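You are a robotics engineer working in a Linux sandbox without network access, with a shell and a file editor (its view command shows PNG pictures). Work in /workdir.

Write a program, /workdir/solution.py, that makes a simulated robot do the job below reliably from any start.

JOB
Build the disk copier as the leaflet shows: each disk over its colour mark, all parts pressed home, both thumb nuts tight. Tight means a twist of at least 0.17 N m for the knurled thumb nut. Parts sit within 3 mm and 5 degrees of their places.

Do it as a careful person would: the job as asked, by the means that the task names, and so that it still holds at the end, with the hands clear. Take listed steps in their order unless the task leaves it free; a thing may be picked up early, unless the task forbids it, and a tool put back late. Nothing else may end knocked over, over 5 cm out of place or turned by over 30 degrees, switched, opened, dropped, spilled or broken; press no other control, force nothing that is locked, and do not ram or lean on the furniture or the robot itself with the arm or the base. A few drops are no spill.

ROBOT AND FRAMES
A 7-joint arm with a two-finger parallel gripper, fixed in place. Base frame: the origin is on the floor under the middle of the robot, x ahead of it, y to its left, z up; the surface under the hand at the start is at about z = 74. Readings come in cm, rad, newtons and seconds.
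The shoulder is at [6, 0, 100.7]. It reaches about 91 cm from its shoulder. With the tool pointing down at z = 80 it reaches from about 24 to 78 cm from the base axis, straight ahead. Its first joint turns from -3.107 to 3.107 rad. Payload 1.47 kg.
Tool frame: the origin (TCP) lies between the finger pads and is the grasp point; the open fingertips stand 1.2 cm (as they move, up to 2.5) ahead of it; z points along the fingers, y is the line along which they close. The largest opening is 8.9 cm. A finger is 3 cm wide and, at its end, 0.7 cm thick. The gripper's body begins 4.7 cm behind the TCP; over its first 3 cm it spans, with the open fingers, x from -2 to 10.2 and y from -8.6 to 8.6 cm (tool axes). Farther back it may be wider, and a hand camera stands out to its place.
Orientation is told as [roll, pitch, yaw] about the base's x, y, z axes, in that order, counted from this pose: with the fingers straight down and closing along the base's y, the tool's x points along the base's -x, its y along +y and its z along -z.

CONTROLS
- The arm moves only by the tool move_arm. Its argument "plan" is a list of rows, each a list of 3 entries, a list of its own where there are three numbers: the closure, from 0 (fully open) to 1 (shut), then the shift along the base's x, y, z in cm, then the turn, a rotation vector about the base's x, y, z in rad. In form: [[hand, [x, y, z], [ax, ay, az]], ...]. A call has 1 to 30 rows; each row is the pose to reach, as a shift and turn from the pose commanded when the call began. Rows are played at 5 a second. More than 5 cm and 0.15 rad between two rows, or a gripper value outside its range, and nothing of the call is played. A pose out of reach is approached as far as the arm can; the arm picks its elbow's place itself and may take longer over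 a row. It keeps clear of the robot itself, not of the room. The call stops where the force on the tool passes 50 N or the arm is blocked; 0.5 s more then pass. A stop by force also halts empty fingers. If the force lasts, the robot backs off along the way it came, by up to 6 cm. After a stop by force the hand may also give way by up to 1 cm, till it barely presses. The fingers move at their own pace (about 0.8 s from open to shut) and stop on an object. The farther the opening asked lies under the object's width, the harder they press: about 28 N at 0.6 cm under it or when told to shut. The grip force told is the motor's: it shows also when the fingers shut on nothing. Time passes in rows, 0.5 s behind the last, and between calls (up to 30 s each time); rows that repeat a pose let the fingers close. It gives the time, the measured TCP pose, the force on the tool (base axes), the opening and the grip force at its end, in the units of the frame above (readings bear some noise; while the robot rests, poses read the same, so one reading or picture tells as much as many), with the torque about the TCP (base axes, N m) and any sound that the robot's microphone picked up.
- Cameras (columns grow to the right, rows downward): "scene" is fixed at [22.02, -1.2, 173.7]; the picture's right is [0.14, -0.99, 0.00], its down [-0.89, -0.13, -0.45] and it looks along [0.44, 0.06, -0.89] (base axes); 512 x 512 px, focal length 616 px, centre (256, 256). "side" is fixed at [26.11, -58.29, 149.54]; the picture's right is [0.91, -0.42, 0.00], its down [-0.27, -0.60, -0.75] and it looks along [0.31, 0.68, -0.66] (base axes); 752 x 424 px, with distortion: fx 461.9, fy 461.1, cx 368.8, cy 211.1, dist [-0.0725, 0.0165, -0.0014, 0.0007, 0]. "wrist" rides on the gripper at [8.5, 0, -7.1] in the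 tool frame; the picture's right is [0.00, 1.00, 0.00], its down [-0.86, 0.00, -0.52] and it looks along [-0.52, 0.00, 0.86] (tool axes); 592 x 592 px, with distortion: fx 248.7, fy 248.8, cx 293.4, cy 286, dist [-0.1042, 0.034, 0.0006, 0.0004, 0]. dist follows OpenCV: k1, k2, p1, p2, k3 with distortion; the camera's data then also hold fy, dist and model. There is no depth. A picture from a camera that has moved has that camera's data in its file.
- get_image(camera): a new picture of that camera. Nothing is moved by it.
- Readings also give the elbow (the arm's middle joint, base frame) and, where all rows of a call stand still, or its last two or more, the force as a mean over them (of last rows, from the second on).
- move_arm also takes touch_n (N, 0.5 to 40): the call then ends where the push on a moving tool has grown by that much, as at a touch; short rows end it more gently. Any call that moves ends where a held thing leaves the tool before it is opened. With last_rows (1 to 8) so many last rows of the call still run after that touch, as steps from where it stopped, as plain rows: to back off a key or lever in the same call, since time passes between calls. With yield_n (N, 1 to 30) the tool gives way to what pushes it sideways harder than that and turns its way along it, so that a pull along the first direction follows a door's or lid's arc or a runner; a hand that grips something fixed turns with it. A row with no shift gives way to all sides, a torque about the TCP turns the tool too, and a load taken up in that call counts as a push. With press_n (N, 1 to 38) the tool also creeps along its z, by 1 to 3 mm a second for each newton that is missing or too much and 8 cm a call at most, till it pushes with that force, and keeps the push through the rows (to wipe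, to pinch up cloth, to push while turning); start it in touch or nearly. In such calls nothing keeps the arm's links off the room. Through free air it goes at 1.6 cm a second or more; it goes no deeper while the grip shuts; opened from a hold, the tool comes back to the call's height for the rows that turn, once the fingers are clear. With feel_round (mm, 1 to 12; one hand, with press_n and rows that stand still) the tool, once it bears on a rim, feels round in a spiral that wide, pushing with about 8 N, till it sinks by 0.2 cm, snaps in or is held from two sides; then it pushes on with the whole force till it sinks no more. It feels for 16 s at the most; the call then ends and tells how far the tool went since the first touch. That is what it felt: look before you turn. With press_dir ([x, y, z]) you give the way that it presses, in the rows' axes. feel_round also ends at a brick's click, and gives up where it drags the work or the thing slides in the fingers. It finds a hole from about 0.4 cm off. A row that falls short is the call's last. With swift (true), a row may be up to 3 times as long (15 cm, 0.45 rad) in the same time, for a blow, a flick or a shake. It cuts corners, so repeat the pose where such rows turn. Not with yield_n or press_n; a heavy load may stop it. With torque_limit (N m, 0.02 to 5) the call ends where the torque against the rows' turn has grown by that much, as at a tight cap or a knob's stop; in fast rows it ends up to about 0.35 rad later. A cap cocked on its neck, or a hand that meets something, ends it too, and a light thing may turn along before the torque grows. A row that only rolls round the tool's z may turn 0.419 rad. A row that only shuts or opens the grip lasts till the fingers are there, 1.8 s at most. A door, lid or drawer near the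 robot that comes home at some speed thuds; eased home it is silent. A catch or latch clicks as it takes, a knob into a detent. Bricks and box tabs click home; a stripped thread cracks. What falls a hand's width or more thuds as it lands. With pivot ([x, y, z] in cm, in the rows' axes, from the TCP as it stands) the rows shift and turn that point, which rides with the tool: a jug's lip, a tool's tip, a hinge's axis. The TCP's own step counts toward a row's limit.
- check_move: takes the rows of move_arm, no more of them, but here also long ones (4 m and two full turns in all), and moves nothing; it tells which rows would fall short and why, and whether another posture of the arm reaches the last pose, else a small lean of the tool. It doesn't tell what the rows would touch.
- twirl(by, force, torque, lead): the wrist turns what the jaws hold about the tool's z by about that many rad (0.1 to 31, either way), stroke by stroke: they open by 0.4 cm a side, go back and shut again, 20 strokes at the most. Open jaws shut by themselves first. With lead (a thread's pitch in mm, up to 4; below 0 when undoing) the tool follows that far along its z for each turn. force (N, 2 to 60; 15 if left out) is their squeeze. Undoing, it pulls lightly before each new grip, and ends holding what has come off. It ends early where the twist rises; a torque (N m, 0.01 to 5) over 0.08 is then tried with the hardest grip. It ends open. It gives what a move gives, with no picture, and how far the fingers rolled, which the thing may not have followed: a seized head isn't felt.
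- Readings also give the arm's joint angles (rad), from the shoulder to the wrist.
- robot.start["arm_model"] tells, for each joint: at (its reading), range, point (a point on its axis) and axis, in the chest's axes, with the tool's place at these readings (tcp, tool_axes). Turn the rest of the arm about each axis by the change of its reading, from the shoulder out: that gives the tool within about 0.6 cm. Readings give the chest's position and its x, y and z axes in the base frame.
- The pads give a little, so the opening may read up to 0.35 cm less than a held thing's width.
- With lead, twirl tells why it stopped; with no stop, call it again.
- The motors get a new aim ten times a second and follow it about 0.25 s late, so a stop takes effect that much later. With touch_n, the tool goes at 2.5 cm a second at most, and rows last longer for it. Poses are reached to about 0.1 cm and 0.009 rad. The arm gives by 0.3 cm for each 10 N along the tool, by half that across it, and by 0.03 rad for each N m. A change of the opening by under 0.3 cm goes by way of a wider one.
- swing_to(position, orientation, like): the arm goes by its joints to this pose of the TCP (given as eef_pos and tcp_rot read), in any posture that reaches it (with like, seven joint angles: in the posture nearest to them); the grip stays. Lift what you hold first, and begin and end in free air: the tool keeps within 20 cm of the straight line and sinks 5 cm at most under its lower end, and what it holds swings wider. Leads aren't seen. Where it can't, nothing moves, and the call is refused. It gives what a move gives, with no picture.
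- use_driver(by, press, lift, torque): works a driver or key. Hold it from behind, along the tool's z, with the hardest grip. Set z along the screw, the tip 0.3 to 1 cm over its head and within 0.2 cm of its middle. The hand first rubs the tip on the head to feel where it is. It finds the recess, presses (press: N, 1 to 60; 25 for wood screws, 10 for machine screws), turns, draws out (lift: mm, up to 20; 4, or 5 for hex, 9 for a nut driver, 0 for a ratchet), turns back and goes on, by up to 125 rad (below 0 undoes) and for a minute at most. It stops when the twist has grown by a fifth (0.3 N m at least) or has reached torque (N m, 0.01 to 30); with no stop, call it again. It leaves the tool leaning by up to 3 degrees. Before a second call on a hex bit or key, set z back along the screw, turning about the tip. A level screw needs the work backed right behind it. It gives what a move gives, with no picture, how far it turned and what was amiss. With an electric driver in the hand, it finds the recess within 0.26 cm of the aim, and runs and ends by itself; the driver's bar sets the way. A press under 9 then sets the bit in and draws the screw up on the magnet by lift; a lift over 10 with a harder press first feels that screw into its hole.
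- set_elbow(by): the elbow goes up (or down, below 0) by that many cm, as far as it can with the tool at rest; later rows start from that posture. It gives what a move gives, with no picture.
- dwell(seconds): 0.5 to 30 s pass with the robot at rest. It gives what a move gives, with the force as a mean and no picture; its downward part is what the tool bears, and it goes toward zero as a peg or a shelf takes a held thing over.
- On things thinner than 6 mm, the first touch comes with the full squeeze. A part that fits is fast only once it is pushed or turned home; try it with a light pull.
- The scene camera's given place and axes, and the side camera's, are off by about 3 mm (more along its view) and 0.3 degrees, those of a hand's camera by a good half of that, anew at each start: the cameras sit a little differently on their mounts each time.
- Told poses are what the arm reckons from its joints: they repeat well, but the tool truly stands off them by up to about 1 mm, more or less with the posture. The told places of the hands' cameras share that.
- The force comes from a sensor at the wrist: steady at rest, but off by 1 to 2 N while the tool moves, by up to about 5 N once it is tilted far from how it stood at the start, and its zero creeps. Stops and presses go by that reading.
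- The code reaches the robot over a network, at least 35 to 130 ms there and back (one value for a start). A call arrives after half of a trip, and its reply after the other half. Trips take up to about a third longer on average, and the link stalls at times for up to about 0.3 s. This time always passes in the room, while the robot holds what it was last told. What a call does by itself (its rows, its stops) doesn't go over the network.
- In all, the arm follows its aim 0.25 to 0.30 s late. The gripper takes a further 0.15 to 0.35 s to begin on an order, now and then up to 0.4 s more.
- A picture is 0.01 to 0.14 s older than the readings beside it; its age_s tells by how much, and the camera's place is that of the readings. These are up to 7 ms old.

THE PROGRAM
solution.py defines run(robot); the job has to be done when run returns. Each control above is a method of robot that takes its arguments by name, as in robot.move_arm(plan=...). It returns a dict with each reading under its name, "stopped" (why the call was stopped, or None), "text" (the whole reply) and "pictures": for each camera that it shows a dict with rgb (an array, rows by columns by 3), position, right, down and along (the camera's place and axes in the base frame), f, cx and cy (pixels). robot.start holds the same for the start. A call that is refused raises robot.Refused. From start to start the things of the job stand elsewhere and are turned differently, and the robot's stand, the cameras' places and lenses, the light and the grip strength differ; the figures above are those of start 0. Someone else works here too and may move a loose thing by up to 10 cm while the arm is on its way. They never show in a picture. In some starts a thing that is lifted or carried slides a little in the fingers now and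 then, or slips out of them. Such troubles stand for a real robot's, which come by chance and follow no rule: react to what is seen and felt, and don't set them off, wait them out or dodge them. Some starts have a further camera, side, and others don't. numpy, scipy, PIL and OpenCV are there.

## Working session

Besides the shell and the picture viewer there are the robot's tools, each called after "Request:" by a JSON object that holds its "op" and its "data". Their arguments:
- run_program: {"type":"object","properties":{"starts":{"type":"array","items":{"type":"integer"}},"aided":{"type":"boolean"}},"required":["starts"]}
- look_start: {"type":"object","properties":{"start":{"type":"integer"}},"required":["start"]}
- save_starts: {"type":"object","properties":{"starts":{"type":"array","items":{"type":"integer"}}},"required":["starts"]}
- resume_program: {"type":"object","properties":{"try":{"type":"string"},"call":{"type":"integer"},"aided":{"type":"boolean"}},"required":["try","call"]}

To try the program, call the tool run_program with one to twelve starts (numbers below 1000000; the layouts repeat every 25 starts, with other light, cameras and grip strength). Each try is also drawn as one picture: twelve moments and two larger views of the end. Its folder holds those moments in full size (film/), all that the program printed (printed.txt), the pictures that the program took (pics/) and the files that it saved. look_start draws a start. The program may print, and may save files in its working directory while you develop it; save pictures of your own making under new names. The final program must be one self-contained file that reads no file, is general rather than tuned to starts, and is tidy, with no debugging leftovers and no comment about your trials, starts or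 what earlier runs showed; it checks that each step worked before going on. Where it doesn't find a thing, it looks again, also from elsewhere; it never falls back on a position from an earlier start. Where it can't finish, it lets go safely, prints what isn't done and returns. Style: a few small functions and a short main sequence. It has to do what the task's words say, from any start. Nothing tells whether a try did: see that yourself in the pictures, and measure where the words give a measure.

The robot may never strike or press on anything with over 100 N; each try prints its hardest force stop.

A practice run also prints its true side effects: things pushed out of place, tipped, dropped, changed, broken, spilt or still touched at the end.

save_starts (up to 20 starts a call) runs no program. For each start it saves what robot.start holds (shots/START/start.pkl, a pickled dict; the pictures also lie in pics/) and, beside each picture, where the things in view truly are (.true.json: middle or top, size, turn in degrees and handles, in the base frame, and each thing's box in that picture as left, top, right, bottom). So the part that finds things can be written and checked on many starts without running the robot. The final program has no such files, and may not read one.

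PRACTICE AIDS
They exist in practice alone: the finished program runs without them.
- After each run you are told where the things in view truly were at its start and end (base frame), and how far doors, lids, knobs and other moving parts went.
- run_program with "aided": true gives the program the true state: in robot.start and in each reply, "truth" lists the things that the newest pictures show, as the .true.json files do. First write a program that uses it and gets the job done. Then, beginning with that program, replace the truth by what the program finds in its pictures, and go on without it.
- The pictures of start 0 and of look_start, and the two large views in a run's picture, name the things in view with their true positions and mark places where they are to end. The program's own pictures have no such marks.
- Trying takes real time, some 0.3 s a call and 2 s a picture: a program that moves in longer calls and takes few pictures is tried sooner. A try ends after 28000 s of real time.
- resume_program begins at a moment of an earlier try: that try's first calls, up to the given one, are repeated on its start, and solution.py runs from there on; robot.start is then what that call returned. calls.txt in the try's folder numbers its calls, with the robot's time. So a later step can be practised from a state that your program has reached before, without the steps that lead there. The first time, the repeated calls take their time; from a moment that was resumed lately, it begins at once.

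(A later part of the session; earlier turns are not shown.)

Request:
{"op": "run_program", "data": {"starts": [326,327,328,333,335,343,346,348], "aided": true}}

```text
start 326: the program ran to its end; ended at 4144 s after 1646 calls; force stops 0; side effects: none; picture: runs/024_start326/film.png
truly, at the start (base frame, cm): disk copier base middle [44.3, -4.9, 81.9], turned -46.0 degrees; ribbed guide wall middle [62.7, 17.5, 78.8], turned -89.0 degrees; ribbed guide wall middle [57.2, 17.4, 78.8], turned -89.0 degrees; square case fan middle [39.9, -29.3, 77.0], turned 88.0 degrees; white dust filter middle [51.5, 17.3, 78.3], turned 1.0 degrees; top bar middle [63.0, -6.5, 75.5], turned -82.0 degrees; copier memory module middle [69.3, -30.0, 76.3], turned -90.0 degrees; copier memory module middle [69.3, -34.0, 76.3], turned -90.0 degrees; gold heat sink middle [69.6, -16.8, 75.2], turned -60.0 degrees; black power module middle [52.1, -32.6, 76.7], turned -123.0 degrees; purple boot stick middle [52.8, -24.6, 77.2], turned -90.0 degrees; red disk caddy middle [71.5, 16.4, 80.1], turned -89.0 degrees; orange disk caddy middle [71.4, 23.6, 80.1], turned -89.0 degrees; yellow disk caddy middle [71.6, 11.6, 80.1], turned -89.0 degrees; green disk caddy middle [71.5, 18.8, 80.1], turned -89.0 degrees; blue disk caddy middle [71.5, 14.0, 80.1], turned -89.0 degrees
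truly, at the end (base frame, cm): disk copier base middle [44.3, -4.9, 81.9], turned -46.0 degrees; ribbed guide wall middle [62.1, 17.9, 76.2], turned -88.0 degrees; ribbed guide wall middle [60.1, 17.6, 77.1], turned -88.0 degrees; square case fan middle [39.2, 0.4, 79.5], turned -46.0 degrees; white dust filter middle [62.2, -32.5, 76.2], turned -178.0 degrees; top bar middle [63.0, -6.5, 75.5], turned -82.0 degrees; copier memory module middle [69.3, -28.5, 76.0], turned -90.0 degrees; copier memory module middle [68.8, -31.7, 76.0], turned -100.0 degrees; gold heat sink middle [69.6, -16.8, 75.2], turned -60.0 degrees; black power module middle [52.1, -32.6, 76.7], turned -123.0 degrees; purple boot stick middle [32.1, -6.0, 74.8], turned -25.0 degrees; red disk caddy middle [71.5, 16.4, 80.1], turned -89.0 degrees; orange disk caddy middle [71.4, 23.6, 80.1], turned -89.0 degrees; yellow disk caddy middle [71.6, 11.6, 80.1], turned -89.0 degrees; green disk caddy middle [71.4, 18.8, 80.1], turned -89.0 degrees; blue disk caddy middle [71.5, 14.0, 80.1], turned -89.0 degrees
Trouble with the outer memory: dev drop.
Trouble with the outer memory: the outer memory does not go home.
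outer memory FAILED
Trouble with the inner memory: dev drop.
Trouble with the inner memory: the inner memory was not found.
inner memory FAILED
Trouble with the fan: dev drop.
fan ok
Trouble with the boot stick: dev drop.
Trouble with the boot stick: the boot stick does not go home.
boot stick FAILED
Trouble with the dust filter: dev drop.
Trouble with the dust filter: the fingers cannot get at the dust filter.
dust filter FAILED
Trouble with the back wall: dev drop.
Trouble with the back wall: the back wall was not found.
back wall FAILED
Trouble with the front wall: dev drop.
Trouble with the front wall: the front wall was not found.
front wall FAILED

start 327: the program ran to its end; ended at 2657 s after 1133 calls; force stops 0; side effects: dc disk0 was dropped, not set down; dc disk1 was dropped, not set down; dc disk5 was dropped, not set down; dc disk2 was dropped, not set down; dc disk3 was dropped, not set down; picture: runs/024_start327/film.png
truly, at the start (base frame, cm): disk copier base middle [43.4, -10.6, 81.9], turned -180.0 degrees; ribbed guide wall middle [61.5, 11.9, 78.8], turned -94.0 degrees; ribbed guide wall middle [56.0, 12.2, 78.8], turned -94.0 degrees; square case fan middle [42.2, -22.0, 77.0], turned 77.0 degrees; white dust filter middle [50.3, 12.6, 78.3], turned -4.0 degrees; top bar middle [65.5, -11.3, 75.5], turned -85.0 degrees; copier memory module middle [69.3, -35.0, 76.3], turned -90.0 degrees; copier memory module middle [69.3, -39.0, 76.3], turned -90.0 degrees; gold heat sink middle [57.0, -46.7, 75.2], turned -7.0 degrees; black power module middle [64.5, -6.7, 76.7], turned 171.0 degrees; purple boot stick middle [52.8, -29.6, 77.2], turned -90.0 degrees; red disk caddy middle [70.2, 10.1, 80.1], turned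 -94.0 degrees; orange disk caddy middle [70.6, 17.3, 80.1], turned -94.0 degrees; yellow disk caddy middle [69.9, 5.3, 80.1], turned -94.0 degrees; green disk caddy middle [70.3, 12.5, 80.1], turned -94.0 degrees; blue disk caddy middle [70.0, 7.7, 80.1], turned -94.0 degrees
truly, at the end (base frame, cm): disk copier base middle [43.4, -10.6, 81.9], turned -180.0 degrees; ribbed guide wall middle [44.2, -14.1, 79.4], turned -180.0 degrees; ribbed guide wall middle [44.2, -7.1, 79.4], turned 1.0 degrees; square case fan middle [42.2, -22.0, 77.0], turned 77.0 degrees; white dust filter middle [50.3, 12.6, 78.3], turned -4.0 degrees; top bar middle [65.5, -11.3, 75.5], turned -85.0 degrees; copier memory module middle [69.3, -35.0, 76.3], turned -90.0 degrees; copier memory module middle [69.3, -39.0, 76.3], turned -90.0 degrees; gold heat sink middle [57.0, -46.7, 75.2], turned -7.0 degrees; black power module middle [64.5, -6.7, 76.7], turned 171.0 degrees; purple boot stick middle [52.8, -29.6, 77.2], turned -90.0 degrees; red disk caddy middle [48.4, -10.6, 82.9], turned -180.0 degrees; orange disk caddy middle [46.7, -10.6, 82.9], turned -179.0 degrees; yellow disk caddy middle [45.0, -10.6, 82.9], turned -180.0 degrees; green disk caddy middle [43.3, -10.6, 82.9], turned -180.0 degrees; blue disk caddy middle [63.8, 8.1, 79.3], turned -94.0 degrees
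back wall ok
front wall ok
Trouble with the red disk: dev drop.
red disk ok
Trouble with the orange disk: dev drop.
orange disk ok
Trouble with the yellow disk: dev drop.
yellow disk ok
Trouble with the green disk: dev drop.
green disk ok
Trouble with the blue disk: dev drop.
Trouble with the blue disk: the blue disk was not found.
blue disk FAILED
Trouble with the white disk: dev drop.
Trouble with the white disk: the white disk was not found.
white disk FAILED

start 328: the program ran to its end; ended at 3207 s after 1254 calls; force stops 0; side effects: none; picture: runs/024_start328/film.png
truly, at the start (base frame, cm): disk copier base middle [46.6, -2.4, 81.9], turned -2.0 degrees; ribbed guide wall middle [62.7, 21.2, 78.8], turned -89.0 degrees; ribbed guide wall middle [57.2, 21.2, 78.8], turned -89.0 degrees; square case fan middle [63.0, -45.2, 77.0], turned -64.0 degrees; white dust filter middle [51.5, 21.1, 78.3], turned 1.0 degrees; top bar middle [71.2, -1.4, 75.5], turned -94.0 degrees; copier memory module middle [69.3, -25.0, 76.3], turned -91.0 degrees; copier memory module middle [69.3, -29.0, 76.3], turned -91.0 degrees; gold heat sink middle [77.6, -26.1, 75.0], turned 21.0 degrees; black power module middle [60.4, -14.9, 75.5], turned 26.0 degrees; purple boot stick middle [52.9, -19.3, 77.2], turned -91.0 degrees; red disk caddy middle [71.5, 20.1, 80.1], turned -89.0 degrees; orange disk caddy middle [71.4, 27.3, 80.1], turned -89.0 degrees; yellow disk caddy middle [71.5, 15.3, 80.1], turned -89.0 degrees; green disk caddy middle [71.4, 22.5, 80.1], turned -89.0 degrees; blue disk caddy middle [71.5, 17.7, 80.1], turned -89.0 degrees
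truly, at the end (base frame, cm): disk copier base middle [46.6, -2.4, 81.9], turned -2.0 degrees; ribbed guide wall middle [62.3, 21.4, 76.2], turned -89.0 degrees; ribbed guide wall middle [52.4, 20.9, 76.2], turned -88.0 degrees; square case fan middle [39.2, -2.1, 79.5], turned -2.0 degrees; white dust filter middle [65.0, -7.8, 75.2], turned -161.0 degrees; top bar middle [71.2, -1.4, 75.5], turned -94.0 degrees; copier memory module middle [68.2, -24.7, 76.0], turned -82.0 degrees; copier memory module middle [68.9, -35.3, 74.2], turned -108.0 degrees; gold heat sink middle [77.6, -26.1, 75.0], turned 21.0 degrees; black power module middle [60.4, -14.9, 75.5], turned 25.0 degrees; purple boot stick middle [35.2, -5.4, 78.9], turned 179.0 degrees; red disk caddy middle [71.5, 20.1, 80.1], turned -89.0 degrees; orange disk caddy middle [71.4, 27.3, 80.1], turned -89.0 degrees; yellow disk caddy middle [71.5, 15.3, 80.1], turned -89.0 degrees; green disk caddy middle [71.4, 22.5, 80.1], turned -89.0 degrees; blue disk caddy middle [71.5, 17.7, 80.1], turned -89.0 degrees
Trouble with the outer memory: dev drop.
Trouble with the outer memory: the outer memory does not go home.
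outer memory FAILED
Trouble with the inner memory: dev drop.
Trouble with the inner memory: the inner memory does not go home.
inner memory FAILED
Trouble with the fan: dev drop.
fan ok
Trouble with the boot stick: dev drop.
boot stick ok
Trouble with the dust filter: dev drop.
Trouble with the dust filter: it slipped out of the fingers.
dust filter FAILED
Trouble with the back wall: dev drop.
Trouble with the back wall: the back wall was not found.
back wall FAILED
Trouble with the front wall: dev drop.
Trouble with the front wall: the front wall was not found.
front wall FAILED

start 333: the program ran to its end; ended at 2542 s after 998 calls; force stops 0; side effects: nb cpu tipped; nb cpu was pushed out of place; dc disk1 was dropped, not set down; dc disk5 was dropped, not set down; dc disk4 was dropped, not set down; dc disk2 was dropped, not set down; picture: runs/024_start333/film.png
truly, at the start (base frame, cm): disk copier base middle [36.5, 11.8, 81.9], turned -173.0 degrees; ribbed guide wall middle [62.5, 27.6, 78.8], turned -90.0 degrees; ribbed guide wall middle [57.0, 27.6, 78.8], turned -90.0 degrees; square case fan middle [49.3, -0.6, 77.0], turned -40.0 degrees; white dust filter middle [51.3, 27.6, 78.3], turned 0.0 degrees; top bar middle [68.4, 2.2, 75.5], turned -94.0 degrees; copier memory module middle [62.5, -23.0, 76.3], turned -92.0 degrees; copier memory module middle [62.4, -27.0, 76.3], turned -92.0 degrees; gold heat sink middle [63.8, 14.1, 75.2], turned -45.0 degrees; black power module middle [61.6, 4.4, 74.9], turned 80.0 degrees; purple boot stick middle [46.2, -16.9, 77.2], turned -92.0 degrees; red disk caddy middle [71.3, 26.4, 80.1], turned -90.0 degrees; orange disk caddy middle [71.3, 33.6, 80.1], turned -90.0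 degrees; yellow disk caddy middle [71.3, 21.6, 80.1], turned -90.0 degrees; green disk caddy middle [71.3, 28.8, 80.1], turned -90.0 degrees; blue disk caddy middle [71.3, 24.0, 80.1], turned -90.0 degrees
truly, at the end (base frame, cm): disk copier base middle [36.5, 11.8, 81.9], turned -173.0 degrees; ribbed guide wall middle [37.7, 8.4, 79.4], turned -173.0 degrees; ribbed guide wall middle [36.9, 15.4, 79.4], turned 7.0 degrees; square case fan middle [49.3, -0.6, 77.0], turned -40.0 degrees; white dust filter middle [51.3, 27.6, 78.3], turned 0.0 degrees; top bar middle [68.4, 2.2, 75.5], turned -94.0 degrees; copier memory module middle [62.5, -23.0, 76.3], turned -92.0 degrees; copier memory module middle [62.4, -27.0, 76.3], turned -92.0 degrees; gold heat sink middle [63.8, 14.1, 75.2], turned -45.0 degrees; black power module middle [61.6, 4.4, 74.9], turned 80.0 degrees; purple boot stick middle [46.2, -16.9, 77.2], turned -92.0 degrees; red disk caddy middle [41.5, 12.4, 82.8], turned 7.0 degrees; orange disk caddy middle [39.8, 12.2, 82.9], turned -173.0 degrees; yellow disk caddy middle [38.2, 12.0, 82.8], turned 7.0 degrees; green disk caddy middle [36.4, 11.8, 82.9], turned -173.0 degrees; blue disk caddy middle [76.1, 26.1, 76.3], turned 0.0 degrees
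back wall ok
front wall ok
Trouble with the red disk: dev drop.
Trouble with the red disk: the red disk does not go home.
red disk FAILED
Trouble with the orange disk: dev drop.
orange disk ok
Trouble with the yellow disk: dev drop.
Trouble with the yellow disk: the yellow disk does not go home.
yellow disk FAILED
Trouble with the green disk: dev drop.
green disk ok
Trouble with the blue disk: dev drop.
Trouble with the blue disk: the blue disk was not found.
blue disk FAILED
Trouble with the white disk: dev drop.
Trouble with the white disk: the white disk is not where it was.
white disk FAILED

start 335: the program ran to its end; ended at 3336 s after 1400 calls; force stops 0; side effects: none; picture: runs/024_start335/film.png
truly, at the start (base frame, cm): disk copier base middle [43.7, 5.8, 81.9], turned 4.0 degrees; ribbed guide wall middle [62.5, 22.6, 78.8], turned -90.0 degrees; ribbed guide wall middle [57.0, 22.6, 78.8], turned -90.0 degrees; square case fan middle [44.7, -7.8, 77.0], turned -78.0 degrees; white dust filter middle [51.3, 22.6, 78.3], turned 0.0 degrees; top bar middle [65.4, -1.0, 75.5], turned -85.0 degrees; copier memory module middle [64.3, -25.2, 76.3], turned -91.0 degrees; copier memory module middle [64.2, -29.2, 76.3], turned -91.0 degrees; gold heat sink middle [46.7, -35.6, 75.0], turned 63.0 degrees; black power module middle [70.7, -5.2, 75.1], turned 7.0 degrees; purple boot stick middle [47.9, -19.3, 77.2], turned -91.0 degrees; red disk caddy middle [71.3, 21.4, 80.1], turned -90.0 degrees; orange disk caddy middle [71.3, 28.6, 80.1], turned -90.0 degrees; yellow disk caddy middle [71.3, 16.6, 80.1], turned -90.0 degrees; green disk caddy middle [71.3, 23.8, 80.1], turned -90.0 degrees; blue disk caddy middle [71.3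, 19.0, 80.1], turned -90.0 degrees
truly, at the end (base frame, cm): disk copier base middle [43.7, 5.8, 81.9], turned 4.0 degrees; ribbed guide wall middle [42.8, 9.3, 79.4], turned 4.0 degrees; ribbed guide wall middle [43.3, 2.3, 79.4], turned -176.0 degrees; square case fan middle [44.7, -7.8, 77.0], turned -78.0 degrees; white dust filter middle [51.3, 22.6, 78.3], turned 0.0 degrees; top bar middle [65.4, -1.0, 75.5], turned -85.0 degrees; copier memory module middle [64.3, -25.2, 76.3], turned -91.0 degrees; copier memory module middle [64.2, -29.2, 76.3], turned -91.0 degrees; gold heat sink middle [46.7, -35.6, 75.0], turned 63.0 degrees; black power module middle [70.7, -5.2, 75.1], turned 7.0 degrees; purple boot stick middle [47.9, -19.3, 77.2], turned -91.0 degrees; red disk caddy middle [38.8, 5.5, 82.9], turned 4.0 degrees; orange disk caddy middle [40.4, 5.6, 82.9], turned 4.0 degrees; yellow disk caddy middle [71.0, 10.7, 76.3], turned 96.0 degrees; green disk caddy middle [43.8, 5.8, 82.9], turned 4.0 degrees; blue disk caddy middle [45.5, 5.9, 82.9], turned 4.0 degrees
back wall ok
front wall ok
Trouble with the red disk: dev drop.
red disk ok
Trouble with the orange disk: dev drop.
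orange disk ok
Trouble with the yellow disk: dev drop.
Trouble with the yellow disk: the yellow disk was not found.
yellow disk FAILED
Trouble with the green disk: dev drop.
green disk ok
Trouble with the blue disk: dev drop.
blue disk ok
Trouble with the white disk: dev drop.
Trouble with the white disk: the white disk was not found.
white disk FAILED

start 343: the program ran to its end; ended at 4139 s after 1605 calls; force stops 0; side effects: none; picture: runs/024_start343/film.png
truly, at the start (base frame, cm): disk copier base middle [38.6, -5.1, 81.9], turned -7.0 degrees; ribbed guide wall middle [62.5, 22.6, 78.8], turned -90.0 degrees; ribbed guide wall middle [57.0, 22.6, 78.8], turned -90.0 degrees; square case fan middle [59.2, 2.2, 77.0], turned -93.0 degrees; white dust filter middle [51.3, 22.6, 78.3], turned 0.0 degrees; top bar middle [69.0, -0.3, 75.5], turned -88.0 degrees; copier memory module middle [69.1, -24.8, 76.3], turned -88.0 degrees; copier memory module middle [69.2, -28.8, 76.3], turned -88.0 degrees; gold heat sink middle [61.4, 8.8, 75.0], turned -70.0 degrees; black power module middle [68.2, -12.6, 76.7], turned 164.0 degrees; purple boot stick middle [52.4, -19.9, 77.2], turned -88.0 degrees; red disk caddy middle [71.3, 21.4, 80.1], turned -90.0 degrees; orange disk caddy middle [71.3, 28.6, 80.1], turned -90.0 degrees; yellow disk caddy middle [71.3, 16.6, 80.1], turned -90.0 degrees; green disk caddy middle [71.3, 23.8, 80.1], turned -90.0 degrees; blue disk caddy middle [71.3, 19.0, 80.1], turned -90.0 degrees
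truly, at the end (base frame, cm): disk copier base middle [38.6, -5.1, 81.9], turned -7.0 degrees; ribbed guide wall middle [62.0, 23.3, 76.2], turned -89.0 degrees; ribbed guide wall middle [51.9, 22.8, 76.2], turned -91.0 degrees; square case fan middle [31.3, -4.2, 79.5], turned -7.0 degrees; white dust filter middle [41.4, 22.3, 74.2], turned 13.0 degrees; top bar middle [69.0, -0.3, 75.5], turned -88.0 degrees; copier memory module middle [68.6, -21.3, 76.0], turned 21.0 degrees; copier memory module middle [69.1, -29.9, 76.0], turned -101.0 degrees; gold heat sink middle [61.4, 8.8, 75.0], turned -70.0 degrees; black power module middle [68.2, -12.6, 76.7], turned 164.0 degrees; purple boot stick middle [54.5, -15.5, 74.4], turned -166.0 degrees; red disk caddy middle [71.3, 21.4, 80.1], turned -90.0 degrees; orange disk caddy middle [71.3, 28.6, 80.1], turned -90.0 degrees; yellow disk caddy middle [71.3, 16.6, 80.1], turned -90.0 degrees; green disk caddy middle [71.3, 23.8, 80.1], turned -90.0 degrees; blue disk caddy middle [71.3, 19.0, 80.1], turned -90.0 degrees
Trouble with the outer memory: dev drop.
Trouble with the outer memory: the outer memory does not go home.
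outer memory FAILED
Trouble with the inner memory: dev drop.
Trouble with the inner memory: the inner memory was not found.
inner memory FAILED
Trouble with the fan: dev drop.
fan ok
Trouble with the boot stick: dev drop.
Trouble with the boot stick: the fingers cannot get at the boot stick.
boot stick FAILED
Trouble with the dust filter: dev drop.
Trouble with the dust filter: the dust filter was not found.
dust filter FAILED
Trouble with the back wall: dev drop.
Trouble with the back wall: the back wall was not found.
back wall FAILED
Trouble with the front wall: dev drop.
Trouble with the front wall: the front wall was not found.
front wall FAILED

start 346: the program ran to its end; ended at 3742 s after 1508 calls; force stops 0; side effects: dc disk5 was dropped, not set down; dc disk4 was dropped, not set down; dc disk0 was dropped, not set down; dc disk2 was dropped, not set down; dc disk3 was dropped, not set down; picture: runs/024_start346/film.png
truly, at the start (base frame, cm): disk copier base middle [58.1, -1.2, 81.9], turned -89.0 degrees; ribbed guide wall middle [59.6, 22.5, 78.8], turned -88.0 degrees; ribbed guide wall middle [54.1, 22.3, 78.8], turned -88.0 degrees; square case fan middle [39.1, 5.0, 77.0], turned 158.0 degrees; white dust filter middle [48.4, 22.2, 78.3], turned 2.0 degrees; top bar middle [69.6, -0.5, 75.5], turned -92.0 degrees; copier memory module middle [69.1, -26.0, 76.3], turned -92.0 degrees; copier memory module middle [69.0, -30.0, 76.3], turned -92.0 degrees; gold heat sink middle [46.5, 9.1, 75.0], turned -13.0 degrees; black power module middle [70.8, -3.0, 76.7], turned -65.0 degrees; purple boot stick middle [52.7, -20.1, 77.2], turned -92.0 degrees; red disk caddy middle [68.4, 21.6, 80.1], turned -88.0 degrees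; orange disk caddy middle [68.2, 28.8, 80.1], turned -88.0 degrees; yellow disk caddy middle [68.5, 16.8, 80.1], turned -88.0 degrees; green disk caddy middle [68.3, 24.0, 80.1], turned -88.0 degrees; blue disk caddy middle [68.5, 19.2, 80.1], turned -88.0 degrees
truly, at the end (base frame, cm): disk copier base middle [58.1, -1.2, 81.9], turned -89.0 degrees; ribbed guide wall middle [61.6, -0.3, 79.4], turned -89.0 degrees; ribbed guide wall middle [54.6, -0.5, 79.4], turned 91.0 degrees; square case fan middle [39.1, 5.0, 77.0], turned 158.0 degrees; white dust filter middle [48.3, 22.2, 78.3], turned 2.0 degrees; top bar middle [69.6, -0.5, 75.5], turned -92.0 degrees; copier memory module middle [69.1, -26.0, 76.3], turned -92.0 degrees; copier memory module middle [69.0, -30.0, 76.3], turned -92.0 degrees; gold heat sink middle [46.5, 9.1, 75.0], turned -13.0 degrees; black power module middle [70.8, -3.0, 76.7], turned -65.0 degrees; purple boot stick middle [52.7, -20.1, 77.2], turned -92.0 degrees; red disk caddy middle [58.0, 3.8, 82.9], turned -89.0 degrees; orange disk caddy middle [73.1, 35.3, 74.5], turned -172.0 degrees; yellow disk caddy middle [58.1, 0.4, 82.9], turned -89.0 degrees; green disk caddy middle [70.2, 7.1, 76.3], turned -98.0 degrees; blue disk caddy middle [67.6, 19.2, 80.7], turned -88.0 degrees
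back wall ok
front wall ok
Trouble with the red disk: dev drop.
red disk ok
Trouble with the orange disk: dev drop.
Trouble with the orange disk: it slipped out of the fingers.
orange disk FAILED
Trouble with the yellow disk: dev drop.
yellow disk ok
Trouble with the green disk: the green disk is not where it was.
Trouble with the green disk: the green disk was not found.
green disk FAILED
Trouble with the blue disk: dev drop.
Trouble with the blue disk: the blue disk was not found.
blue disk FAILED
Trouble with the white disk: dev drop.
Trouble with the white disk: the white disk was not found.
white disk FAILED

start 348: the program ran to its end; ended at 4998 s after 1884 calls; force stops 0; side effects: none; picture: runs/024_start348/film.png
truly, at the start (base frame, cm): disk copier base middle [57.7, -9.9, 81.9], turned -90.0 degrees; ribbed guide wall middle [62.5, 12.6, 78.8], turned -90.0 degrees; ribbed guide wall middle [57.0, 12.6, 78.8], turned -90.0 degrees; square case fan middle [46.8, -10.7, 77.0], turned -16.0 degrees; white dust filter middle [51.3, 12.6, 78.3], turned 0.0 degrees; top bar middle [69.6, -9.6, 75.5], turned -91.0 degrees; copier memory module middle [67.5, -33.9, 76.3], turned -89.0 degrees; copier memory module middle [67.6, -37.9, 76.3], turned -89.0 degrees; gold heat sink middle [46.8, -4.5, 75.0], turned 108.0 degrees; black power module middle [66.1, -47.4, 74.9], turned -28.0 degrees; purple boot stick middle [50.9, -28.7, 77.2], turned -89.0 degrees; red disk caddy middle [71.3, 11.4, 80.1], turned -90.0 degrees; orange disk caddy middle [71.3, 18.6, 80.1], turned -90.0 degrees; yellow disk caddy middle [71.3, 6.6, 80.1], turned -90.0 degrees; green disk caddy middle [71.3, 13.8, 80.1], turned -90.0 degrees; blue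 disk caddy middle [71.3, 9.0, 80.1], turned -90.0 degrees
truly, at the end (base frame, cm): disk copier base middle [57.7, -9.9, 81.9], turned -90.0 degrees; ribbed guide wall middle [61.9, 12.6, 76.2], turned -90.0 degrees; ribbed guide wall middle [59.6, 13.2, 77.1], turned -89.0 degrees; square case fan middle [57.8, -2.5, 79.5], turned -91.0 degrees; white dust filter middle [51.3, 13.2, 78.9], turned 0.0 degrees; top bar middle [69.6, -9.6, 75.5], turned -91.0 degrees; copier memory module middle [67.3, -32.6, 76.0], turned -76.0 degrees; copier memory module middle [69.4, -36.4, 76.0], turned -115.0 degrees; gold heat sink middle [46.8, -4.5, 75.0], turned 108.0 degrees; black power module middle [66.1, -47.4, 74.9], turned -28.0 degrees; purple boot stick middle [54.4, 1.5, 78.9], turned 90.0 degrees; red disk caddy middle [71.3, 11.4, 80.1], turned -90.0 degrees; orange disk caddy middle [71.3, 18.6, 80.1], turned -90.0 degrees; yellow disk caddy middle [71.3, 6.6, 80.1], turned -90.0 degrees; green disk caddy middle [71.3, 13.8, 80.1], turned -90.0 degrees; blue disk caddy middle [71.3, 9.0, 80.1], turned -90.0 degrees
Trouble with the outer memory: dev drop.
Trouble with the outer memory: the outer memory was not found.
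outer memory FAILED
Trouble with the inner memory: dev drop.
Trouble with the inner memory: the inner memory was not found.
inner memory FAILED
Trouble with the fan: dev drop.
fan ok
Trouble with the boot stick: dev drop.
boot stick ok
Trouble with the dust filter: dev drop.
Trouble with the dust filter: the dust filter was not found.
dust filter FAILED
Trouble with the back wall: dev drop.
Trouble with the back wall: the back wall was not found.
back wall FAILED
Trouble with the front wall: dev drop.
Trouble with the front wall: the front wall was not found.
front wall FAILED
```

```bash
cd /workdir && ls && wc -l src/*
```

```text
__pycache__
b0.pkl
ba.py
build.sh
cal0.pkl
copier.py
dev.py
dev_exec.py
dm.py
drops.py
dv.py
dx.py
ex.py
fitb.py
full.py
ih.py
j0.pkl
jf.py
lg.sh
m0.py
ov.py
pics
runs
shots
solution.py
src
src_old_0000
src_old_0230
src_old_2132
st.py
start0
sv.py
t1.py
t10.py
t11.py
t12.py
t2.py
t20.py
t21.py
t22.py
t23.py
t24.py
t25.py
t26.py
t27.py
t27m.py
t28.py
t29.py
t3.py
t30.py
t31.py
t32.py
t33.py
t34.py
t35.py
t4.py
t40.py
t41.py
t42.py
t43.py
t44.py
t45.py
t46.py
t47.py
t48.py
t5.py
t6.py
t7.py
t8.py
t9.py
tr.py
tw.py
v
  159 src/10_geometry.py
  188 src/20_parts.py
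  174 src/30_vision.py
  162 src/35_find.py
  144 src/40_arm.py
  238 src/50_plan.py
  303 src/55_scout.py
  198 src/60_job.py
  139 src/70_main.py
 1705 total
```

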